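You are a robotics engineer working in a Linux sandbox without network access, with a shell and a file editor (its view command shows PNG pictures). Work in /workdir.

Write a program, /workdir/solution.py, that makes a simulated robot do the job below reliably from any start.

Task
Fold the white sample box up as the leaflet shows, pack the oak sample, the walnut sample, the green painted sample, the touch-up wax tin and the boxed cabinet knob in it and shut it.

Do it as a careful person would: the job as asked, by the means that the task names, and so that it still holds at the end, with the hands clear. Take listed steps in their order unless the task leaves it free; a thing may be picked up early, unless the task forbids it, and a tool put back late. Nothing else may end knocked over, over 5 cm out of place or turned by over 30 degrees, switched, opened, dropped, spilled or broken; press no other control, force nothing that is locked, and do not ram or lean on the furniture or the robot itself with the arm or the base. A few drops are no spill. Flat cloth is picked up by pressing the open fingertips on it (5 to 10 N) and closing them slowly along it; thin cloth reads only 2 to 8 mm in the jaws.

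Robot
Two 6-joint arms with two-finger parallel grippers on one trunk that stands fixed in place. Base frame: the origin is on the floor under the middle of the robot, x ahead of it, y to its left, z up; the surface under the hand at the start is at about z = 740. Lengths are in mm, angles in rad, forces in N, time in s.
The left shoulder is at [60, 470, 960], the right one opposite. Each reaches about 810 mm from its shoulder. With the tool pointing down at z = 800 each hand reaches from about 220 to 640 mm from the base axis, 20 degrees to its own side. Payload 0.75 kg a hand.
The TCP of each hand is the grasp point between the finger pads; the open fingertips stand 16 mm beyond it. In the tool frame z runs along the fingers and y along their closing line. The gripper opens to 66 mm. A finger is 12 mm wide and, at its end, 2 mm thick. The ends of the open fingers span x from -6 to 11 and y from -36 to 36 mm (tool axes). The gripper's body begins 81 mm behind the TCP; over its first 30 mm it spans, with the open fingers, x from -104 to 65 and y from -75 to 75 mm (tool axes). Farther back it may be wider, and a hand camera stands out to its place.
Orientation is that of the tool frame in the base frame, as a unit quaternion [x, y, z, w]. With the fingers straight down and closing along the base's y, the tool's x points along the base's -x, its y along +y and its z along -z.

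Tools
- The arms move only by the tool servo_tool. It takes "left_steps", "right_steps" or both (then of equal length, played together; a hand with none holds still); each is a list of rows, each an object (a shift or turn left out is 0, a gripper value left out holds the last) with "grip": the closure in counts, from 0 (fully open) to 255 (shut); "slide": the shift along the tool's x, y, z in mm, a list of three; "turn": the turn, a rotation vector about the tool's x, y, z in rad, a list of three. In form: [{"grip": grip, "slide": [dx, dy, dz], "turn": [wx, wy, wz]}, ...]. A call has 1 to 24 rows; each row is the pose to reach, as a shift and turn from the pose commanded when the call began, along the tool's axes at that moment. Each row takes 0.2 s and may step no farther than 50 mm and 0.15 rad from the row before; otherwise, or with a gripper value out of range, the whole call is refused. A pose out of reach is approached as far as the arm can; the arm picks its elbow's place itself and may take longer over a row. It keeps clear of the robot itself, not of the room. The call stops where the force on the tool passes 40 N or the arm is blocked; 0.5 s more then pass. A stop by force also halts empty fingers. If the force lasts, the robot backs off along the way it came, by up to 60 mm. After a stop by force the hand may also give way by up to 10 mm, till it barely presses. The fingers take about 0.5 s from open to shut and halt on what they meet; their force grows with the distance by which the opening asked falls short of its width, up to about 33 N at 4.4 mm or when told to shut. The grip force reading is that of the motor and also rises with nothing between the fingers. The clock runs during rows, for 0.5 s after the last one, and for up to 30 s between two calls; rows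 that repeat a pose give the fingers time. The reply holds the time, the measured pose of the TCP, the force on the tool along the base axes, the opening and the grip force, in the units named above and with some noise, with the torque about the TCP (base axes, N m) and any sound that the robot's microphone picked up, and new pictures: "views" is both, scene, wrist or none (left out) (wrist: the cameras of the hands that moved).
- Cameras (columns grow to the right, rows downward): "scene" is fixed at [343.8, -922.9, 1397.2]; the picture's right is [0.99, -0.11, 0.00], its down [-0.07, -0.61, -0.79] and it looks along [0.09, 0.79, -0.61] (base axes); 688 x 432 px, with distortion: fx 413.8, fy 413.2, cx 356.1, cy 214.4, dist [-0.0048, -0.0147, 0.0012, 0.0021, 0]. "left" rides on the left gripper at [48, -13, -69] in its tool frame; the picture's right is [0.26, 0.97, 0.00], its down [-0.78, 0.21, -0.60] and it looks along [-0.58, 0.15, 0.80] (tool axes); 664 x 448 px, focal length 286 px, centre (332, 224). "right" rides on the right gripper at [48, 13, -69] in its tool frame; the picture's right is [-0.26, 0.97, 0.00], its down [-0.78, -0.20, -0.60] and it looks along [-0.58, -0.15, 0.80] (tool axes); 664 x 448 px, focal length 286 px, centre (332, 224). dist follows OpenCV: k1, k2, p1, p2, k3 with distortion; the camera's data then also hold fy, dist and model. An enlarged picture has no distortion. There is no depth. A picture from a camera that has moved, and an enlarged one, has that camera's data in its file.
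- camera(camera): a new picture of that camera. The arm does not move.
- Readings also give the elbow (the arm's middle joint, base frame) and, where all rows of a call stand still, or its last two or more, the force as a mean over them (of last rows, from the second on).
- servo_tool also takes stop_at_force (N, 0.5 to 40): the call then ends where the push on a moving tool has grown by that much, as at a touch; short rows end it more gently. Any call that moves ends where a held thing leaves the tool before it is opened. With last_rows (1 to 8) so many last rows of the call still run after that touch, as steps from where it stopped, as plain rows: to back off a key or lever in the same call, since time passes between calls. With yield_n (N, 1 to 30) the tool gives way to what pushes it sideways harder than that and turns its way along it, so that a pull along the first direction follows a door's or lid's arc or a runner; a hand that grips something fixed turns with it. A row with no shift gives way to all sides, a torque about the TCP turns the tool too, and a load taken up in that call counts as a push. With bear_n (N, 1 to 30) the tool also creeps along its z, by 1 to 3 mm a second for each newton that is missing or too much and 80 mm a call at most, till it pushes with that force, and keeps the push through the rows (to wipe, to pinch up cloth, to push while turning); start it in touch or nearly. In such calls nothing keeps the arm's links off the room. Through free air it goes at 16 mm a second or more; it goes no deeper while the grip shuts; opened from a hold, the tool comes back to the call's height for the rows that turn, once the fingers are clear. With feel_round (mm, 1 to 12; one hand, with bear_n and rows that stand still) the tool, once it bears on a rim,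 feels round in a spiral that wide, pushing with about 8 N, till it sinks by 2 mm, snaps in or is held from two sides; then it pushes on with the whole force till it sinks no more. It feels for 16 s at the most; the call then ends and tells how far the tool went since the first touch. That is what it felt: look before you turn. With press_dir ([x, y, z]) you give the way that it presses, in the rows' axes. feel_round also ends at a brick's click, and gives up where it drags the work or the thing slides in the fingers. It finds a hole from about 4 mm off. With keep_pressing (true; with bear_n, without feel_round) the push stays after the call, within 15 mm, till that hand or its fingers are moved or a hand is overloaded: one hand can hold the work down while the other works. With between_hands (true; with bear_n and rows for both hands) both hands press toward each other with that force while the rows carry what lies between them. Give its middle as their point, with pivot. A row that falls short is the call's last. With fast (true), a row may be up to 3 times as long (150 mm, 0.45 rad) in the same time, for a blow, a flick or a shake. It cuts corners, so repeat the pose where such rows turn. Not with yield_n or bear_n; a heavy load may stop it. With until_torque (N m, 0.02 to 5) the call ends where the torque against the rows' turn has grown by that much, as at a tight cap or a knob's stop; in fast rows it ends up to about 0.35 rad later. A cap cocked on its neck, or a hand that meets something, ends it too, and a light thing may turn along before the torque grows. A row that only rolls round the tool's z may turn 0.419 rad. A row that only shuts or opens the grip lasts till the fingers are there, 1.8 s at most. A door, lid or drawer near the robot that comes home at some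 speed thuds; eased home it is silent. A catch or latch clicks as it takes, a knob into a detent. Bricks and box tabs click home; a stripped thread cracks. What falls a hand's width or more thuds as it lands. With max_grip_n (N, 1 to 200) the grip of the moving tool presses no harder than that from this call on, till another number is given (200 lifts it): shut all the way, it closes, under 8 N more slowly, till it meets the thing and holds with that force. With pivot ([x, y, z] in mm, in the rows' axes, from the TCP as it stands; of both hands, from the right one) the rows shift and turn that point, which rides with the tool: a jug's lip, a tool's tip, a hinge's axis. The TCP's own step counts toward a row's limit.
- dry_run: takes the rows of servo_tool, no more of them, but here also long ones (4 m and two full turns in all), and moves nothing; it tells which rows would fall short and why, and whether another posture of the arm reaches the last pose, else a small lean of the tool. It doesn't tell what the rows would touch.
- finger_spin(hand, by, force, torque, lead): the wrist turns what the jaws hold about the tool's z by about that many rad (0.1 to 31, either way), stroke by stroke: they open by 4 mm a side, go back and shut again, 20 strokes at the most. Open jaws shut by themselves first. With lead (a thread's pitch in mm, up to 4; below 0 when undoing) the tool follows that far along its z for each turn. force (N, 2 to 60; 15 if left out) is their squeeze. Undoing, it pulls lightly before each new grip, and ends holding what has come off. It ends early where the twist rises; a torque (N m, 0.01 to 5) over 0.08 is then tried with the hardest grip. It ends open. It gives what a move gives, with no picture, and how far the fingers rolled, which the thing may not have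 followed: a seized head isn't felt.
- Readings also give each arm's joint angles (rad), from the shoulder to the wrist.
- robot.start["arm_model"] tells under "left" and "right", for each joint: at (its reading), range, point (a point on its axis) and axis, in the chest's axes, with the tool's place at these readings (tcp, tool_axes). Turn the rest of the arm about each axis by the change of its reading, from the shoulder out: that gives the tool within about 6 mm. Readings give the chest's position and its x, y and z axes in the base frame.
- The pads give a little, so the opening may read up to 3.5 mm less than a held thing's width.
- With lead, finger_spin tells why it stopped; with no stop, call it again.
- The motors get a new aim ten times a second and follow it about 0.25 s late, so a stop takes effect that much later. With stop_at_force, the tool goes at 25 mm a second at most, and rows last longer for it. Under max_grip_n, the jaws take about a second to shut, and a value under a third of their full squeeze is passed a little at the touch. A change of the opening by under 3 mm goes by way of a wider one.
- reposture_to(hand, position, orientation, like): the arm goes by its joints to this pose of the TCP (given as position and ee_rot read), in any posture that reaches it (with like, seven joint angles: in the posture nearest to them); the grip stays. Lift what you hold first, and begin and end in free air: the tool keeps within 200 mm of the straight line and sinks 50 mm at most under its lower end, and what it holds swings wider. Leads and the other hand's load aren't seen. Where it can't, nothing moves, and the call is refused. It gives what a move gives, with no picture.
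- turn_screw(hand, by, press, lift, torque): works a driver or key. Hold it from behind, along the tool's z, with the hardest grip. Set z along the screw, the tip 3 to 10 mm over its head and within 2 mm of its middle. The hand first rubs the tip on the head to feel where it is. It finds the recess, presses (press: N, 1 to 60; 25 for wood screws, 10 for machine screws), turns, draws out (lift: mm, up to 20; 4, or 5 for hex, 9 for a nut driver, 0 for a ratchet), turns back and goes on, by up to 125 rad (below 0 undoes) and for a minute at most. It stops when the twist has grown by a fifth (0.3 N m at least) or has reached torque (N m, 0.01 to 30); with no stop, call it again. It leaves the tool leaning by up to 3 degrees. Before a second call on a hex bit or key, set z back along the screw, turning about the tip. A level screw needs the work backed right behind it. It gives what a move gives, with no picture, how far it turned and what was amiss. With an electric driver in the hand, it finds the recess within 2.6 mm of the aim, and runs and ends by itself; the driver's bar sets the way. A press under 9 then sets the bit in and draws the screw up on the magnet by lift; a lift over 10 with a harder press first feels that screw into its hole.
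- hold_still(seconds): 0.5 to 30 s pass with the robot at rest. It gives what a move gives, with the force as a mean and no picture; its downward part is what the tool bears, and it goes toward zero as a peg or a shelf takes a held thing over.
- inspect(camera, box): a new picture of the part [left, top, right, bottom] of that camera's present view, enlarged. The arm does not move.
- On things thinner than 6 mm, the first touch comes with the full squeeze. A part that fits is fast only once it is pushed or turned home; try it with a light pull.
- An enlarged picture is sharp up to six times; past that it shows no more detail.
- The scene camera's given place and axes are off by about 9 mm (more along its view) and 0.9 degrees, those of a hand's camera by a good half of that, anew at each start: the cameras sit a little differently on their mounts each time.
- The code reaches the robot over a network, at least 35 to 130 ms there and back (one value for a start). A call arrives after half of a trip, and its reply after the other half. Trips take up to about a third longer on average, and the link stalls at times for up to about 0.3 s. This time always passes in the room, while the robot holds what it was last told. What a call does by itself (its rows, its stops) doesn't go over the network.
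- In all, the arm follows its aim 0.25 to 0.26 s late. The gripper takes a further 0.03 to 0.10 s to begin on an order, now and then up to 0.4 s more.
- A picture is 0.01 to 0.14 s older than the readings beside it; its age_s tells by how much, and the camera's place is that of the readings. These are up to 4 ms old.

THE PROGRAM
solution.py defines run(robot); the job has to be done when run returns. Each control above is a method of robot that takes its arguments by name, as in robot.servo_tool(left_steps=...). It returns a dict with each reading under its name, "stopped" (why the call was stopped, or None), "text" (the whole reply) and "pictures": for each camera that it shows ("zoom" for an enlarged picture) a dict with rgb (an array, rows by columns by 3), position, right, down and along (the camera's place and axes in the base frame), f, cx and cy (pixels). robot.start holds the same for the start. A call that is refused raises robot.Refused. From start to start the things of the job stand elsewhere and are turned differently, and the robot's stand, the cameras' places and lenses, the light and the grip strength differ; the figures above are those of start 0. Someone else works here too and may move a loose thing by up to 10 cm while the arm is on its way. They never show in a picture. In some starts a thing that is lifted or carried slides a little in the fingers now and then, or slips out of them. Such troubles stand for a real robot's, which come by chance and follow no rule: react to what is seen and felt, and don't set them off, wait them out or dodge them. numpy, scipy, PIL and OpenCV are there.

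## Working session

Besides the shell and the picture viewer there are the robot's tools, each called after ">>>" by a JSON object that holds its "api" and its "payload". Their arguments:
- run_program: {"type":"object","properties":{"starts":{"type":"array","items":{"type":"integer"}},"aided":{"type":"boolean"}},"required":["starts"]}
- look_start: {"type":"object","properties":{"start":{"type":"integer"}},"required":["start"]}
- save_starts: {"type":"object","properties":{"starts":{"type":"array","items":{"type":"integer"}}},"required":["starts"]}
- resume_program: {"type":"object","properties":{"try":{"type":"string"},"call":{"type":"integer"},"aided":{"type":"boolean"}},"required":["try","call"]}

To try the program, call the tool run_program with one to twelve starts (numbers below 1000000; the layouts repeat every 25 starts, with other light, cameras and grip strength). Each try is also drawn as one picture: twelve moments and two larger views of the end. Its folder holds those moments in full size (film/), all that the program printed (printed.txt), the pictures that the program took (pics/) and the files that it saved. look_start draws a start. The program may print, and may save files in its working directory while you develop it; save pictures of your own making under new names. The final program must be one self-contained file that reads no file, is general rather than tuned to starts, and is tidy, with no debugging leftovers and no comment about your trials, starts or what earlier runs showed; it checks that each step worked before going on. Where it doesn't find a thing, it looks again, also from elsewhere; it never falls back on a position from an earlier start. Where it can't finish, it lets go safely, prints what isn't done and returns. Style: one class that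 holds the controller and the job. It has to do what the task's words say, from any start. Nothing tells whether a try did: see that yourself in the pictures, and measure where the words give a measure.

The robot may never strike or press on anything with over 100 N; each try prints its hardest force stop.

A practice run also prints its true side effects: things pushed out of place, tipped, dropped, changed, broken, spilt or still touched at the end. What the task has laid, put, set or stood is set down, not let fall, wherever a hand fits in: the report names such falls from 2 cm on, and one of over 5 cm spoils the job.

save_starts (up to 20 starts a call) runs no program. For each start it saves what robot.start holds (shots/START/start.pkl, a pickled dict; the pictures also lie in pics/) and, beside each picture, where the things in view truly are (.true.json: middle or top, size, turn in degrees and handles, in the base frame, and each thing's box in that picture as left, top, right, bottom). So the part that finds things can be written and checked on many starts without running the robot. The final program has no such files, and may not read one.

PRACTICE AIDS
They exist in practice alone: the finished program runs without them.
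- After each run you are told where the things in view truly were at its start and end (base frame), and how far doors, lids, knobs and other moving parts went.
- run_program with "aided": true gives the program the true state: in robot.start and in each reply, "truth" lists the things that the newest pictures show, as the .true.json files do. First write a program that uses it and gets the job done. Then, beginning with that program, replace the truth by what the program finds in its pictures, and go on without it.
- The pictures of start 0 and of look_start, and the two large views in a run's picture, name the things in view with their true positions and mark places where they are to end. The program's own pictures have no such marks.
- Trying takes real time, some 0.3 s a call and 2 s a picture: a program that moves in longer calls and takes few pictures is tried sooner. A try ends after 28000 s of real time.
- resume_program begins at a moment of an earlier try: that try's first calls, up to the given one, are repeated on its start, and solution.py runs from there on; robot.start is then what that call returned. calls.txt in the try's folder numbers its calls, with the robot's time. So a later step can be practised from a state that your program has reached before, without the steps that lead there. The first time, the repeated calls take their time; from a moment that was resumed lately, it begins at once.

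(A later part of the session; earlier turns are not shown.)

View /workdir/runs/102_start73/film.png

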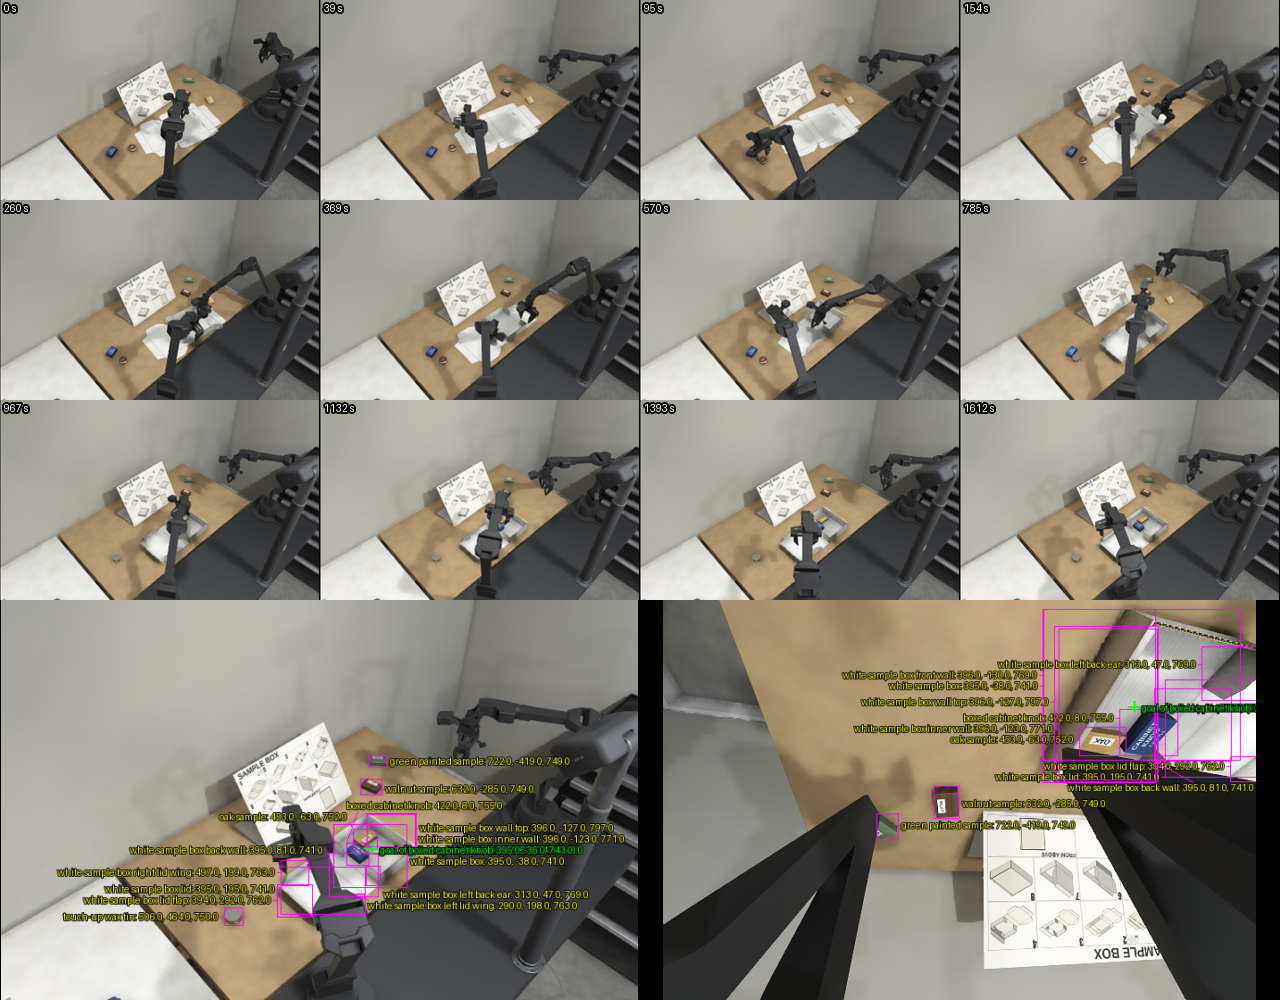

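```bash
cd /workdir/dev; cat p0_head.py; cat p3_see.py
```

```text
"""Folds the flat sample box up, packs the five samples in it and shuts it."""
import re
from contextlib import contextmanager, suppress
from functools import partial
from itertools import product
from types import SimpleNamespace

import cv2
import numpy as np
from scipy.optimize import minimize
from scipy.spatial.distance import cdist
from scipy.spatial.transform import Rotation

HANDS = ("left", "right")
OTHER = {"left": "right", "right": "left"}
TABLE = 740.0
UP = np.array([0.0, 0.0, 1.0])
NO_FORCE = np.zeros(3)

# Arms: shoulders, the joints that count the other way on the left, ranges, servo stiffness (N m/rad), friction (rad).
SHOULDER = {"left": np.array([60.0, 470, 960]), "right": np.array([60.0, -470, 960])}
MIRROR = {"left": np.array([-1.0, 1, 1, -1, 1, -1]), "right": np.ones(6)}
JOINT_LOW = np.array([-3.0, -1.78, 0.3, -3.0, -1.8, -3.0])
JOINT_HIGH = np.array([3.0, 1.215, 3.05, 3.0, 2.16, 3.0])
STIFFNESS = np.array([43.0, 265, 227, 78, 37, 10.4])
FRICTION = np.array([4.5, 11.0, 9.0, 3.5, 3.5, 6.0]) * 1e-3
TIP = np.array([2.5, 0.0, 16.0])
REST = {hand: MIRROR[hand] * [0.45, -0.35, 2.0, 0, 1.3, 0] for hand in HANDS}
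ERROR_DOUBT = np.repeat([0.05, 0.005, 3, 0.008, 3.5], [6, 3, 3, 3, 3])
PEDESTAL_EDGE, PEDESTAL_TOP = 185.0, 833.0
SHOULDER_BALLS = np.array([(*SHOULDER[hand][:2], z, 95) for hand in HANDS for z in (850, 900, 950, 1000)])

# The hand cameras on their mounts (turn, place).
MOUNT = {"left": ([-0.5438, -0.4183, 1.2635], [47.8, -12.7, -69.1]),
         "right": ([-0.4482, -0.5823, 1.7595], [47.8, 12.7, -69.1])}
OPEN = 66.0

# The map of the table, and what a pixel's colour may stand for.
CELL = 4.0
GROUND = np.dstack(np.meshgrid(np.arange(60, 1000, CELL), np.arange(-800, 800, CELL), TABLE))
UNKNOWN, BARE, CARD, YELLOW, BROWN, GREEN, BLUE = range(7)

# The things to pack: colour, length, width and height.
THINGS = {"oak sample": (YELLOW, 72, 46, 19), "walnut sample": (BROWN, 72, 46, 19),
          "green painted sample": (GREEN, 72, 46, 19), "touch-up wax tin": (BROWN, 51, 51, 20),
          "boxed cabinet knob": (BLUE, 66, 44, 24)}

# Where things of each size go in the box (u, v), and the ways that their length may lie.
SLOTS = {(72, 46, 19): ([(58, -26), (0, -26), (-58, -26)], [(0, 1)]),
         (66, 44, 24): ([(26, 46)], [(1, 0), (0, 1)]), (51, 51, 20): ([(-46, 46)], [(0, 1)])}
CARRY_HEIGHT = 88.0

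# Where both arms reach the box well: for its walls, for its lid's flaps, and to pack and shut it.
FOLDING_PLACE, LID_PLACE, PACKING_PLACE = (420, -35), (420, -140), (386, -35)

# The leaflet stands like a tent: its width, its height and the lean of its face (degrees).
LEAFLET_WIDTH, LEAFLET_HEIGHT, LEAFLET_LEAN = 420.0, 280.0, 19.0

# The hand as balls in the tool frame: x, y, z, radius, and which way the ball goes as the fingers open.
HAND_BALLS = np.array(
    [(2.5, s * y, z, r, s) for s in (1, -1) for y, z, r in ((2, 11, 5), (5, -4, 10), (11, -28, 16), (17, -56, 21))]
    + [(x, y, -99, 19, 0) for x in (-14, 14) for y in (-60, -30, 0, 30, 60)]
    + [(0, 0, -125, 40, 0), (0, 0, -160, 36, 0), (0, 0, -200, 40, 0),
       (-80, 0, -108, 30, 0), (-45, 0, -115, 18, 0), (54, 0, -77, 20, 0)], float)


def mirrored(half):
    return half + [(-u, v) for u, v in half[::-1]]


# The blank, from the middle of its floor, with v towards the lid. For each panel: the panel that it
# hangs on, the middle of that crease, the way from the crease across the panel, and its outline.
PANELS = {
    "floor": (None, (0, 0), (0, 0), mirrored([(111.5, -91.5), (111.5, 91.5)])),
    "front": ("floor", (0, -91.5), (0, -1), mirrored([(113, -146.5), (113, -91.5)])),
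    "top": ("front", (0, -146.5), (0, -1), mirrored([(108.6, -153.4), (108.6, -146.5)])),
    "inner": ("top", (0, -153.4), (0, -1), mirrored(
        [(44, -206), (46, -209.1), (77, -209.1), (79, -206), (105.5, -206), (108.6, -153.4)])),
    "back": ("floor", (0, 91.5), (0, 1), mirrored([(111.5, 91.5), (111.5, 146.6)])),
    "lid": ("back", (0, 146.6), (0, 1), mirrored([(107.5, 146.6), (107.5, 319.7)])),
    "flap": ("lid", (0, 319.7), (0, 1), mirrored([(102.8, 319.7), (91, 368)])),
}
for side in (1, -1):
    PANELS["side", side] = ("floor", (111.5 * side, 0), (side, 0), [
        (u * side, v) for u, v in ((111.5, -90), (166.5, -90), (166.5, 90), (111.5, 90))][::side])
    PANELS["wing", side] = ("lid", (107 * side, 251), (side, 0), [(u * side, v) for u, v in (
        (107, 151.7), (120.1, 156.6), (131.3, 166.6), (141.6, 180.6), (154.5, 205.3), (154.5, 297), (107, 315))][::side])
    for end in (1, -1):
        PANELS["ear", side, end] = (("side", side), (139.5 * side, 88.2 * end), (0, end), [
            (u * side, v * end) for u, v in (
                (114.5, 88.2), (164.5, 88.2), (164.5, 128), (154.5, 148), (114.5, 148))][::side * end])

# For each flap that is pried up: whether the hand at the front does it, where along the crease,
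# with which leans of the fingers (degrees), and how wide the flap is.
FLAPS = {"inner": (True, (-15, 0), [(5, 0)], 52.6), "flap": (False, (20, 0), [(0, 0), (10, 0), (20, 0)], 48.3)}
for side in (1, -1):
    FLAPS["side", side] = (True, (0, -72), [(0, 10), (0, 18), (0, 27)], 55.0)
    FLAPS["wing", side] = (False, (0, 25), [(0, -10), (0, -18), (0, -27)], 47.5)
SIDES, WINGS = [("side", -1), ("side", 1)], [("wing", -1), ("wing", 1)]
EARS = [("ear", -1, 1), ("ear", 1, 1), ("ear", 1, -1), ("ear", -1, -1)]
FRONT_WALL = ["front", "top", "inner"]
LOCKED = {**dict.fromkeys(SIDES + EARS[2:] + ["front"], 90), "top": 83, "inner": 97}


def cos_sin(degrees):
    return np.cos(np.radians(degrees)), np.sin(np.radians(degrees))


def leaning(to_u, to_v):
    """The way of fingers that point down and lean by these angles (degrees)."""
    return np.array([np.tan(np.radians(to_u)), np.tan(np.radians(to_v)), -1])


def unit(v):
    v = np.asarray(v, float)
    return v / np.linalg.norm(v)


def turn(vector):
    return cv2.Rodrigues(np.asarray(vector, float))[0]


def turn_of(matrix):
    return Rotation.from_matrix(matrix).as_rotvec()


def rot_y(a):
    c, s = np.cos(a), np.sin(a)
    return np.array([[c, 0, s], [0, 1, 0], [-s, 0, c]])


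def rot_z(a):
    c, s = np.cos(a), np.sin(a)
    return np.array([[c, -s, 0], [s, c, 0], [0, 0, 1]])


def pose(rotation, position):
    result = np.eye(4)
    result[:3, :3], result[:3, 3] = rotation, position
    return result


def apply(transform, points):
    return np.asarray(points, float) @ transform[:3, :3].T + transform[:3, 3]


def blend(a, b, t):
    rotation = a[:3, :3] @ turn(t * turn_of(a[:3, :3].T @ b[:3, :3]))
    return pose(rotation, (1 - t) * a[:3, 3] + t * b[:3, 3])


def gap(a, b):
    """Distance and angle between two poses."""
    cosine = (np.sum(a[:3, :3] * b[:3, :3]) - 1) / 2
    return np.linalg.norm(a[:3, 3] - b[:3, 3]), np.arccos(np.clip(cosine, -1, 1))


def close(a, b, distance, angle):
    return np.all(np.less(gap(a, b), (distance, angle)))


def chain(hand, q):
    """The ideal arm at joint angles q: the TCP's pose, a point on each axis, and the axes."""
    waist = rot_z(q[0])
    elbow = SHOULDER[hand] + waist @ rot_y(q[1]) @ [59.55, 0, 300]
    forearm = waist @ rot_y(q[1] + q[2]) @ rot_z(q[3])
    wrist = elbow + 300 * forearm[:, 2]
    tool = forearm @ rot_y(q[4]) @ rot_z(q[5])
    points = np.array([SHOULDER[hand], SHOULDER[hand], elbow, wrist, wrist, wrist])
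    axes = np.array([UP, waist[:, 1], waist[:, 1], forearm[:, 2], forearm[:, 1], tool[:, 2]])
    return pose(tool, wrist + 199.7 * tool[:, 2]), points, axes


def postures(hand, tcp):
    """The ideal arm's joint angles that give this pose of the TCP."""
    wrist = tcp[:3, 3] - 199.7 * tcp[:3, 2] - SHOULDER[hand]
    upper, crook = np.hypot(59.55, 300), np.arctan2(59.55, 300)
    cosine = (wrist @ wrist - upper ** 2 - 300 ** 2) / (600 * upper)
    if abs(cosine) > 1:
        return []
    bend, waist = np.arccos(cosine), np.arctan2(wrist[1], wrist[0])
    shoulder = (np.arctan2(np.hypot(wrist[0], wrist[1]), wrist[2]) - crook
                - np.arctan2(300 * np.sin(bend), upper + 300 * cosine))
    m = (rot_z(waist) @ rot_y(shoulder + bend + crook)).T @ tcp[:3, :3]
    return [np.array([waist, shoulder, bend + crook, np.arctan2(s * m[1, 2], s * m[0, 2]),
                      s * np.arccos(np.clip(m[2, 2], -1, 1)), np.arctan2(s * m[2, 1], -s * m[2, 0])])
            for s in (1, -1)]


def pointing(hand, place, out=0, side=0, roll=0):
    """A pose with the fingers down, leant away from the shoulder and sideways, and rolled (degrees)."""
    away, mirror = unit((place - SHOULDER[hand]) * [1, 1, 0]), MIRROR[hand][0]
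    left = np.cross(UP, away)
    lean = turn(np.radians(side * mirror * away - out * left))
    return pose(lean @ np.array([-away, left, -UP]).T @ rot_z(np.radians(roll * mirror)), place)


def folded(angles):
    """The pose of each panel in the box's frame, with the creases bent by these angles (degrees)."""
    poses = {None: np.eye(4)}
    for name, (parent, crease, way, _) in PANELS.items():
        rotation = turn(np.radians(angles.get(name, 0.0)) * np.array([way[1], -way[0], 0.0]))
        point = np.array([*crease, 1.5])
        poses[name] = poses[parent] @ pose(rotation, point - rotation @ point)
    return poses


def card_points(angles):
    """Points all over the panels that stand off the table, in the box's frame."""
    poses, points = folded(angles), [[(0, 0, -500)]]
    for name, panel in PANELS.items():
        spans = [np.linspace(a, b, int((b - a) / 14) + 2) for a, b in zip(np.min(panel[3], 0), np.max(panel[3], 0))]
        placed = apply(poses[name], list(product(*spans, [1.5])))
        points.append(placed[placed[:, 2] > 8])
    return np.vstack(points)


def holding_places(step):
    """Where on the blank the other hand may hold it down during a step."""
    if step in EARS:
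        return list(product((-40, 0, 40), (-50 * step[2], -75 * step[2])))
    if step in WINGS:
        return list(product((0, -30 * step[1], -60 * step[1]), (175, 190, 210)))
    return list(product((-50, -20, 0), (190, 210)) if step == "flap" else product((-30, 0, 30), (50, 75)))


def panel_chart():
    """A chart of the flat blank that holds the number of the panel at each half millimetre."""
    chart = np.zeros((1600, 1600), np.uint8)
    for number, panel in enumerate(PANELS.values(), 1):
        cv2.fillPoly(chart, [np.int32(np.multiply(panel[3], 2) + 800.5)], number)
    return chart


def panel_at(points):
    index = np.int32(np.clip(points[:, :2] * 2 + 800.5, 0, 1599))
    return CHART[index[:, 1], index[:, 0]]


def rim_points():
    """Points along the rims of all panels and the slots: rows of the panel's index, u, v and the way out."""
    rims = [(index, panel[3]) for index, panel in enumerate(PANELS.values())]
    rims += [(0, [(u, -86.7), (u, -82.3), (u + 37, -82.3), (u + 37, -86.7)]) for u in (-80, 43)]
    rows = []
    for index, rim in rims:
        for a, b in zip(np.array(rim), np.roll(rim, -1, axis=0)):
            count, way = int(np.linalg.norm(b - a) / 5), unit(b - a)
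            rows += [(index, *(a + (b - a) * (k + 0.5) / count), way[1], -way[0]) for k in range(count)]
    return np.array([row for row in rows if (row[0], row[4]) != (list(PANELS).index("top"), -1)])


def thing_points(name):
    """Points all over the top of a thing, in its own frame."""
    _, length, width, height = THINGS[name]
    if length == width:
        return coloured_corners(name) * [1.16, 1.16, 1]
    return np.array(list(product(np.linspace(-length, length, 8) / 2, np.linspace(-width, width, 5) / 2, [height])))


def coloured_corners(name):
    """The corners of the coloured part of a thing; of the tin that is the label on its lid."""
    _, length, width, height = THINGS[name]
    if length == width:
        return np.array([rot_z(angle) @ [0.43 * width, 0, height] for angle in np.arange(0, 2 * np.pi, 0.4)])
    return np.array(list(product((-length / 2, length / 2), (-width / 2, width / 2), (0, height))))


def alike(name, place):
    """The poses in which a thing looks the same as in this one."""
    if THINGS[name][1] == THINGS[name][2]:
        return [pose(rot_z(k * np.pi / 6), place[:3, 3]) for k in range(12)]
    return [place, place @ pose(rot_z(np.pi), 0)]


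def manners(name):
    """The ways to grip a thing: pitch along its length and roll (degrees), and how far short of its middle."""
    short = (THINGS[name][1] - THINGS[name][2]) * 0.7
    pitches = [(pitch, 0) for pitch in (0, 10, 20, 30, 38, 45)] + [(pitch, short) for pitch in (38, 45, 50)]
    return [(pitch, roll, shift) for pitch, shift in pitches for roll in (0, 180)]


def gripping(place, manner, rise=0, opening=0):
    """A point for jaws round a thing."""
    pitch, roll = np.radians(manner[:2])
    tip = [8 * pitch - manner[2], 0, 3 + 5 * pitch + rise]
    return place @ pose(rot_y(np.pi - pitch) @ rot_z(roll), tip), opening, NO_FORCE


def hovering(place, manner):
    """A point before a grip, from which the hand's camera sees the whole thing."""
    return gripping(place, manner, 15)[0] @ pose(np.eye(3), [20, 0, -85]), OPEN, NO_FORCE


def title(name):
    if name in ("inner", "flap"):
        return "the lid's flap" if name == "flap" else "the front wall"
    end = "" if name not in EARS else "back " if name[2] > 0 else "front "
    return f"the {'far' if name[1] > 0 else 'near'} {end}{name[0]}"


def sample(image, pixels, interpolation=cv2.INTER_LINEAR):
    return cv2.remap(image, np.float32(pixels), None, interpolation)


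def outlines(patches):
    """The convex outlines of the patches in a mask, each by itself and joined where lettering may part them."""
    masks = patches, cv2.morphologyEx(patches, cv2.MORPH_CLOSE, np.ones((9, 9)))
    hulls = [cv2.convexHull(contour)[:, 0] for mask in masks
             for contour in cv2.findContours(mask, cv2.RETR_EXTERNAL, cv2.CHAIN_APPROX_SIMPLE)[0]]
    return {cv2.boundingRect(hull): hull for hull in hulls[::-1]}.values()


def cell_of(points):
    """Where points lie on the map of the table: column and row."""
    return (np.asarray(points)[..., :2] - GROUND[0, 0, :2]) / CELL


def best_match(chart, shapes, ring, turns, allowed):
    """The turn and the place at which some shapes, and not the ring round them, cover most of a map."""
    half = int((max(np.linalg.norm(shape, axis=1).max() for shape in shapes) + ring) / CELL) + 1
    best = (-np.inf,)
    for angle in turns:
        inside = np.zeros((2 * half + 1,) * 2, np.uint8)
        for shape in shapes:
            cv2.fillPoly(inside, [np.int32(shape @ rot_z(angle)[:2, :2].T / CELL + half + 0.5)], 1)
        pattern = 2.0 * inside - (cv2.distanceTransform(1 - inside, cv2.DIST_L2, 3) <= ring / CELL)
        score = np.where(allowed, cv2.filter2D(chart, -1, pattern, borderType=cv2.BORDER_CONSTANT), -np.inf)
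        if score.max() > best[0]:
            best = score.max(), angle, GROUND.reshape(-1, 3)[score.argmax()]
    return best[1:]


CHART, RIMS = panel_chart(), rim_points()


class Unfinished(Exception):
    """A step of the job could not be done."""


    # ------------------------------------------------------------------ pictures

    def camera_at(self, hand, q):
        errors, (rotation, place) = self.errors[hand], MOUNT[hand]
        return self.tip_at(hand, q) @ pose(turn(errors[12:15]) @ turn(rotation), place + errors[15:18] - TIP)

    def project(self, view, points):
        """Where points show in a view; those behind the camera land far outside it."""
        camera = self.camera_at(view.hand, view.q)
        local = (points - camera[:3, 3]) @ camera[:3, :3]
        return np.where(local[..., 2:] > 15, local[..., :2] / np.maximum(local[..., 2:], 15) * view.f + view.centre, -999)

    def pictures(self, *hands):
        """Views from the cameras of hands that are at rest in free air."""
        self.play({hand: [(self.aim[hand], OPEN, NO_FORCE)] for hand in hands}, views="wrist")
        return [self.last_view(hand) for hand in hands]

    def last_view(self, hand):
        shot, other = self.reading["pictures"][hand], OTHER[hand]
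        return SimpleNamespace(hand=hand, q=self.read_joints(hand), rgb=shot["rgb"], f=shot["f"], kinds=None,
                               centre=np.array([shot["cx"], shot["cy"]]) - 0.5,
                               other=(other, self.read_joints(other), self.opening[other]))

    @staticmethod
    def colours(view, blur=1.0):
        """How warm, how red and how light each pixel is."""
        red, green, blue = np.log(cv2.GaussianBlur(np.float32(view.rgb), (0, 0), blur) + 8).transpose(2, 0, 1)
        return np.dstack([red - blue, red - green - 0.36 * (red - blue), green])

    def learn_camera(self, views):
        """Learns from some views of one camera the table's colour and what the open fingers hide."""
        hand, colours = views[0].hand, np.array([self.colours(view) for view in views])
        lit = colours[colours[..., 2] > np.percentile(colours[..., 2], 95) - 1]
        self.table_colour[hand] = table = np.median(lit[lit[:, 0] > np.percentile(lit[:, 0], 90) - 0.12], axis=0)
        light = np.percentile([view.rgb[..., 0] for view in views], 75, axis=0)
        dark = cv2.morphologyEx(np.uint8(light > 0.72 * np.exp(table[2])), cv2.MORPH_OPEN, np.ones((3, 3))) == 0
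        parts = cv2.connectedComponents(np.uint8(dark))[1]
        self.fingers[hand] = dark & np.isin(parts, parts[-1])
        for view in views:
            view.kinds = None

    def kinds(self, view):
        """What each pixel of a view shows, by its colour next to the table's."""
        if view.kinds is None:
            hidden, balls = np.uint8(self.fingers[view.hand]), self.balls(*view.other)
            camera = self.camera_at(view.hand, view.q)
            pixels = np.moveaxis(np.indices(hidden.shape)[::-1], 0, 2)
            rays = np.dstack([(pixels - view.centre) / view.f, np.ones(hidden.shape)]) @ camera[:3, :3].T
            fall = max(camera[2, 3] - PEDESTAL_TOP, 10)
            hidden[camera[0, 3] + rays[..., 0] * fall / np.maximum(-rays[..., 2], 1e-6) < PEDESTAL_EDGE + 5] = 1
            local = apply(np.linalg.inv(camera), balls[:, :3])
            for pixel, radius, place in zip(self.project(view, balls[:, :3]), balls[:, 3] + 4, local):
                if place[2] > 0.45 * np.linalg.norm(place) and place[2] > 30:
                    cv2.circle(hidden, np.int32(pixel), int(view.f * radius / place[2] * 1.15), 1, -1)
            view.clear = cv2.erode(1 - hidden, np.ones((7, 7)), borderValue=0)
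            warm, red, light = (self.colours(view) - self.table_colour[view.hand]).transpose(2, 0, 1)
            view.kinds = view.clear * np.uint8(np.select(
                [warm < -0.68, red < -0.1, (red > 0.045) & (warm > -0.25), light < -0.9, warm > 0.09, warm > -0.15,
                 (warm < -0.25) & (light > -0.45)], [BLUE, GREEN, BROWN, UNKNOWN, YELLOW, BARE, CARD], UNKNOWN))
        return view.kinds

    def from_above(self, view):
        """What a view shows at each cell of the map of the table."""
        return sample(self.kinds(view), self.project(view, GROUND), cv2.INTER_NEAREST)

    # ------------------------------------------------------------------ seeing the box

    def panel_poses(self):
        poses = folded(self.angles)
        return self.box @ np.array([poses[name] for name in PANELS])

    def first_card(self, eye, points):
        """At what share of the way from the eye to each point the line of sight meets card."""
        nearest = np.full(len(points), np.inf)
        for number, back in enumerate(np.linalg.inv(self.panel_poses()), 1):
            start, ways = apply(back, eye), (points - eye) @ back[:3, :3].T
            share = (1.5 - start[2]) / (ways[:, 2] + 1e-9)
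            hit = (share > 0) & (panel_at(start + share[:, None] * ways) == number)
            nearest[hit] = np.minimum(nearest, share)[hit]
        return nearest

    def rims_in_view(self, view, panels):
        """The rim points where white card should end against a brown cut edge, a shaded outer face or the table."""
        rim = RIMS[np.isin(RIMS[:, 0], [list(PANELS).index(name) for name in panels])]
        index, eye = rim[:, 0].astype(int), self.camera_at(view.hand, view.q)[:3, 3]
        poses = self.panel_poses()[index, :3]
        local, face = np.c_[rim[:, 1:3], np.tile([1.5, 1], (len(rim), 1))], poses[..., 2]
        sight, out = eye - np.einsum("nij,nj->ni", poses, local), np.einsum("nij,nj->ni", poses[..., :2], rim[:, 3:])
        distance, face_shows = np.linalg.norm(sight, axis=1), np.sum(sight * face, axis=1) > 0
        slot = (index == 0) & np.all(np.abs(rim[:, 1:3]) < 88, axis=1)
        cut = slot | (panel_at(rim[:, 1:3] + 2.4 * rim[:, 3:]) == 0)
        cut_shows = cut & (3 * np.sum(out * sight, axis=1) / distance ** 2 * view.f > 1.2)
        local[:, 2] = 3 * (face_shows | cut_shows)
        points = np.einsum("nij,nj->ni", poses, local)
        pixels, across = self.project(view, points), np.where(cut_shows[:, None], -face, out)
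        along = self.project(view, points + np.cross(out, face)) - pixels
        scale = np.linalg.norm(along, axis=1) + 1e-9
        normals = along[:, ::-1] * [1, -1] / scale[:, None]
        breadth = np.sum(normals * (self.project(view, points + across) - pixels), axis=1)
        white = self.first_card(eye, points - across * (4 / (np.abs(breadth) + 0.05))[:, None])
        alone = slot | np.isinf(self.first_card(eye, points + 2.4 * out - 1.5 * face))
        shows = ((cut_shows | np.where(face_shows, alone, face[:, 2] < -0.3)) & (np.abs(breadth) > 0.15)
                 & (np.minimum(self.first_card(eye, points), white) > 1 - 3 / distance) & np.isfinite(white)
                 & (sample(view.clear, pixels[None], cv2.INTER_NEAREST)[0] > 0))
        return SimpleNamespace(index=index[shows], local=local[shows], pixels=pixels[shows],
                               normals=(normals * np.sign(breadth)[:, None])[shows],
                               weights=np.minimum(1, scale / 2)[shows] * np.where(cut, 1, 0.3)[shows])

    def find_rims(self, view, reach, panels=PANELS):
        """Looks across each rim point for the end of the white, up to so many pixels away."""
        self.kinds(view)
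        rims = self.rims_in_view(view, panels)
        rims.offsets, rims.found = np.zeros(len(rims.index)), np.zeros(len(rims.index), bool)
        if len(rims.index):
            steps = np.arange(-reach - 3, reach + 3.1, 0.5)
            lines = rims.pixels[:, None] + rims.normals[:, None] * steps[:, None]
            along, image = (rims.normals[:, ::-1] * [1, -1])[:, None], np.float32(view.rgb) + 8
            red, green, blue = (sum(sample(image, lines + k * along) for k in (-2, 0, 2)) / 3 + 1).transpose(2, 0, 1)
            clear, table = sample(view.clear, lines, cv2.INTER_NEAREST) > 0, self.table_colour[view.hand]
            warm = np.log(red / blue) - table[0]
            likely = (clear[:, :-12] & clear[:, 12:] & (warm[:, :-12] < -0.25) & (warm[:, 9:-3] > warm[:, :-12] + 0.04)
                      & (np.log(green[:, :-12]) > table[2] - 0.7))
            drop = likely * np.minimum(0.5, (blue[:, 3:-9] - blue[:, 9:-3]) / blue[:, :-12])
            steps, rows, slope = steps[6:-6], np.arange(len(lines)), blue[:, 5:-7] - blue[:, 7:-5]
            at = np.argmax(drop * (1 - 0.5 * np.abs(steps) / reach), axis=1)
            rims.found = drop[rows, at] > 0.14
            for _ in range(4):
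                at = np.clip(at, 1, len(steps) - 2)
                before, peak, after = around = np.array([slope[rows, at + k] for k in (-1, 0, 1)])
                rims.offsets = steps[at] + np.clip((before - after) / (4 * (before - 2 * peak + after) - 1e-6), -0.5, 0.5)
                at += np.argmax(around, axis=0) - 1
        rims.targets = rims.pixels + rims.normals * rims.offsets[:, None]
        return rims

    def agreement(self, views, panels=PANELS, reach=2.5):
        """How much of these panels' rims is found where it should be, and how much should show."""
        rims = [self.find_rims(view, reach, panels) for view in views]
        return (sum(r.weights @ (r.found & (np.abs(r.offsets) < reach - 0.4)) for r in rims),
                sum(r.weights.sum() for r in rims))

    def fit(self, views, reaches, creases=(), panels=PANELS, arms=False):
        """Fits the box's pose, some creases and, if asked, the errors of the arms to the rims in the views."""
        box, angles = self.box, dict(self.angles)
        doubt = np.r_[20, 20, 0.1, [6.0] * len(creases), np.tile(ERROR_DOUBT, 2 * arms)]
        state = np.r_[np.zeros(3 + len(creases)), *(self.errors[hand] / ERROR_DOUBT for hand in HANDS if arms)]

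        def misses(state):
            x = state * doubt
            self.box = pose(rot_z(x[2]) @ box[:3, :3], box[:3, 3] + [x[0], x[1], 0])
            self.angles.update({name: angles[name] + change for name, change in zip(creases, x[3:])})
            if arms:
                self.errors = dict(zip(HANDS, x[-36:].reshape(2, 18)))
            poses = self.panel_poses()[:, :3]
            return np.concatenate(
                [np.sum((self.project(view, np.einsum("nij,nj->ni", poses[r.index], r.local)) - r.targets) * r.normals, 1)
                 for view, r in zip(views, rims)])

        for reach in reaches:
            rims = [self.find_rims(view, reach, panels) for view in views]
            weights = np.concatenate([r.weights * r.found / 4 for r in rims])
            miss, spread = misses(state), max(reach / 5, 0.7)
            slopes = np.array([misses(state + step) - miss for step in np.eye(len(state)) / 1000]).T * 1000
            change = np.zeros(len(state))
            for _ in range(5):
                weighted = slopes.T * weights / (spread ** 2 + (miss + slopes @ change) ** 2)
                change = -np.linalg.solve(weighted @ slopes + np.eye(len(state)), weighted @ miss + state)
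            state = state + change
            misses(state)
```

```bash
cd /workdir/dev; cat p4_look.py
```

```text
    # ------------------------------------------------------------------ looking about

    def viewpoint(self, hand, target, distance, out=10, side=0, roll=0):
        """A point from which a hand's camera sees a place, leaning as near to the wish as the arm can, or None."""
        obstacles = self.obstacles()
        for change, farther in sorted(product(range(-40, 50, 10), (0, 40, 90, 160)), key=lambda c: abs(c[0]) + c[1] / 2):
            back = pose(np.eye(3), np.multiply([0.25, 0, -1], distance + farther))
            point = pointing(hand, target, out + change, side, roll) @ back, OPEN, NO_FORCE
            found = self.survey(hand, [point])
            if found and found[1] > 8 and point[0][2, 3] > TABLE + 55 and self.apart(found[0], obstacles) > 25:
                return point
        return None

    def look(self, points):
        """Views from those of these viewpoints that there are, or from as near to them as the arms get."""
        points = {hand: point for hand, point in points.items() if point}
        if not points:
            return []
        with suppress(Unfinished):
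            self.swing(points)
        return self.pictures(*points)

    def overview(self):
        """Views of the whole table from high above it."""
        views = []
        for waist, shoulder in ((0.75, -0.55), (0.1, -0.55), (0.1, -0.15), (0.5, -0.15), (0.95, -0.1)):
            q = np.array([waist, shoulder, 1.55 - shoulder, 0, 1.55, 0])
            self.travel({hand: q * MIRROR[hand] for hand in HANDS}, dict.fromkeys(HANDS, OPEN))
            views += self.pictures(*HANDS)
        return views

    def find_blank(self, views):
        """Finds the flat blank, with its lid to either side; the box's frame is mirrored if it is to the right."""
        near, options = np.linalg.norm(GROUND - [400, 0, TABLE], axis=2) < 260, []
        for way in (1, -1):
            self.errors = {hand: np.zeros(18) for hand in HANDS}
            chart = sum(np.float32(kinds == CARD) - (kinds == BARE) for kinds in map(self.from_above, views))
            shapes = [np.multiply(panel[3], [1, way]) for panel in PANELS.values()]
            angle, place = best_match(np.sign(chart), shapes, 30, np.radians(np.arange(-90, 90, 4)), near)
            self.box = pose(rot_z(angle) @ np.diag([1.0, way, 1]), place)
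            self.fit(views, (35, 35, 25, 25, 15, 15, 8, 4), arms=True)
            found, shown = self.agreement(views)
            options.append((found / (shown + 10), way, self.box, self.errors))
        share, way, self.box, self.errors = max(options)
        self.back, self.front = HANDS[::way]
        return share > 0.6

    def calibrate(self, views):
        """Views the blank's rim from many sides, and so finds the errors of the arms and their cameras."""
        for hand in HANDS:
            self.rest(OTHER[hand])
            for u, v, *manner in ((-40, -150, 90, 20, 0, 60), (0, -150, 110, 20, -30, 30), (0, 90, 130, 30, 0, 80),
                                  (0, -60, 190, 45, 0, 0), (0, -150, 110, 20, 30, -30), (80, -130, 80, 20, 0, -20),
                                  (40, -170, 80, -5, 0, -90)):
                target = apply(self.box, [u, v if hand == self.front else 160 - v, 0])
                views += self.look({hand: self.viewpoint(hand, target, *manner)})
            self.learn_camera([view for view in views if view.hand == hand])
        self.fit(views, (25, 25, 15, 15, 8, 4, 3), arms=True)
        found, shown = self.agreement(views)
        return found > 0.7 * shown

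    def sight_thing(self, name, view):
        """The places where a view shows a thing: rows of how well it fits, and its pose."""
        (kind, *_, height), eye = THINGS[name], self.camera_at(view.hand, view.q)[:3, 3]
        patches = cv2.morphologyEx(np.uint8(self.kinds(view) == kind), cv2.MORPH_OPEN, np.ones((2, 2)))
        inner, sightings = cv2.erode(view.clear, np.ones((5, 5))), []
        for pixels in outlines(patches):
            rays = np.c_[(pixels - view.centre) / view.f, np.ones(len(pixels))] @ self.camera_at(view.hand, view.q)[:3, :3].T
            seen = np.float32(eye + rays * (TABLE + height - eye[2]) / np.minimum(rays[:, 2:], -0.01))[:, :2].copy()
            area, middle = cv2.contourArea(seen), (seen.min(axis=0) + seen.max(axis=0)) / 2
            if not 500 < area < 9000 or self.on_table(middle) < 0:
                continue

            def misfit(x):
                ways = apply(pose(rot_z(x[2] / 30), [*x[:2], TABLE]), coloured_corners(name)) - eye
                model = cv2.convexHull(np.float32(eye + ways * (TABLE + height - eye[2]) / ways[:, 2:])[:, :2].copy())
                shared = cv2.intersectConvexConvex(model, seen)[0]
                return -min(1, shared / (cv2.contourArea(model) + area - shared))

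            guess = min((np.r_[middle, 30 * angle] for angle in np.arange(0, np.pi, 0.1)), key=misfit)
            best = minimize(misfit, guess, method="Nelder-Mead",
                            options={"initial_simplex": guess + 5 * np.eye(4, 3), "xatol": 0.2, "fatol": 0.01})
            place = pose(rot_z(best.x[2] / 30), [*best.x[:2], TABLE])
            whole = (inner[pixels[:, 1], pixels[:, 0]].all()
                     and self.first_card(eye, apply(place, thing_points(name) * [1.1, 1.1, 1])).min() > 1)
            sightings.append((-best.fun * (1 if whole else 0.7), place))
        return sightings

    def map_table(self, views):
        """Finds the table's outline and the leaflet that stands on it."""
        maps = np.array([self.from_above(view) for view in views])
        blank = panel_at(apply(np.linalg.inv(self.box), GROUND.reshape(-1, 3))).reshape(maps.shape[1:]) > 0
        bare = (maps == BARE).any(axis=0)
        free = cv2.morphologyEx(np.uint8(bare) | cv2.dilate(np.uint8(blank), np.ones((3, 3))), cv2.MORPH_OPEN, np.ones((9, 9)))
        parts = cv2.connectedComponents(free)[1]
        beside = cv2.dilate(np.uint8(blank), np.ones((9, 9))) == 0
        self.table = cv2.convexHull(np.float32(GROUND[(parts == np.median(parts[blank])) & beside, :2]))
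        top = cv2.fillConvexPoly(np.zeros_like(free), np.int32(cell_of(self.table)), 1)
        chart = np.float32((maps == CARD).any(axis=0) & ~bare & ~blank) * top - (bare | blank)
        strip = np.array(mirrored([(50, -LEAFLET_WIDTH / 2), (50, LEAFLET_WIDTH / 2)]))
        angle, place = best_match(chart, [strip], 24, np.radians(np.arange(-30, 31, 1.5)),
                                  cv2.erode(top, np.ones((1, 51))) > 0)
        if chart[tuple(np.int32(cell_of(place))[::-1])] > 0:
            self.leaflet = pose(rot_z(angle), place) @ pose(np.eye(3), [-50, 0, 0])

    def note_things(self, views, names=THINGS, least=0.76):
        """Notes the things that these views show well, and gives their names."""
        noted = []
        for name in names:
            sightings = [sighting for view in views for sighting in self.sight_thing(name, view)]
            quality, place = max(sightings, key=lambda sighting: sighting[0], default=(0, None))
            if quality > least:
                self.things[name] = place
                noted.append(name)
        return noted

    def get_bearings(self):
        """Finds the blank, the errors of the arms, the table and the things."""
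        views = self.overview()
        for hand in HANDS:
            self.learn_camera([view for view in views if view.hand == hand])
        if not self.find_blank(views):
            return False
        self.map_table(views)
        if not self.calibrate(list(views)):
            return False
        self.map_table(views)
        self.note_things(views)
        return True

    def steady_panels(self, creases=()):
        """The panels that hang neither on these creases nor on one that swings free, and are not in deep shade."""
        steady = ["floor"]
        for name, panel in PANELS.items():
            if panel[0] in steady and name not in creases and name not in self.swinging:
                steady.append(name)
        return [name for name in steady if not (self.locked and name in EARS + ["floor"])]

    def follow_box(self, views, panels=None, least=0.6):
        """Fits the box's pose to the views, and keeps the result if enough of these panels' rims is found."""
        before, panels = self.box, panels or self.steady_panels()
        self.fit(views, (25, 25, 12, 6, 3), panels=panels)
        found, shown = self.agreement(views, panels)
        if found < least * shown + 3:
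            self.box = before
        return self.box is not before

    def search_box(self, views, panels):
        """Takes the box to be where these panels fit the views best, out of guesses all round its last place."""
        guesses = [pose(rot_z(angle) @ self.box[:3, :3], self.box[:3, 3] + [x, y, 0])
                   for x, y, angle in product(range(-90, 91, 45), range(-180, 181, 45), (-0.25, 0, 0.25))]

        def share(guess):
            self.box = guess
            self.fit(views, (30, 20, 8), panels=panels)
            found, shown = self.agreement(views, panels, 5)
            return found / (shown + 30)

        share(max(guesses, key=share))

    def edge_on(self, view, name):
        """Whether a panel's rim hides its crease in a view, so that the two cannot be told apart."""
        placed = self.box @ folded(self.angles)[name]
        sight = self.camera_at(view.hand, view.q)[:3, 3] - apply(placed, (*PANELS[name][1], 1.5))
        return abs(unit(sight) @ placed[:3, 2]) < 0.1

    def track_box(self, views, creases=()):
        """Finds the box near its last place, and searches out the angles of these creases."""
        before, panels = self.box, self.steady_panels(creases)
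        if not self.follow_box(views, panels):
            self.search_box(views, panels)
            if not self.follow_box(views, panels, 0.5):
                self.box = before
                raise Unfinished("the box is not in sight")
        for name in creases:
            expected, scores = self.angles[name], {}
            for angle in sorted({*range(-44, 140, 4), expected}):
                if angle >= 0 or name in EARS:
                    self.angles[name] = angle
                    found, shown = self.agreement([view for view in views if not self.edge_on(view, name)], [name], 4)
                    scores[angle] = 1.6 * found - 0.6 * shown - abs(angle - expected) / 25
            self.angles[name] = max(scores, key=scores.get)
        loose = [name for name, angle in self.angles.items() if angle and not (self.locked and name in LOCKED)]
        self.fit(views, (5, 3, 3), [name for name in PANELS if name in loose or name in creases], self.steady_panels())

    def view_box(self, rear=90):
        """Views of the box from both hands, some way off; the back hand aims so far behind its middle."""
        for hand in HANDS:
            self.lift(hand)
        views = self.look({hand: self.viewpoint(hand, apply(self.box, (u, v, 20)), 235, 15)
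                           for hand, u, v in ((self.front, -45, -60), (self.back, -15, rear))})
        if not views:
            raise Unfinished("the box is out of the cameras' reach")
        return views

    def watch_box(self, creases=()):
        """Looks where the box is, how these creases stand and where the things are; gives the views."""
        views = self.view_box(240 if any(name in creases for name in WINGS + ["flap"]) else 90)
        self.track_box(views, creases)
        self.note_things(views)
        return views
```

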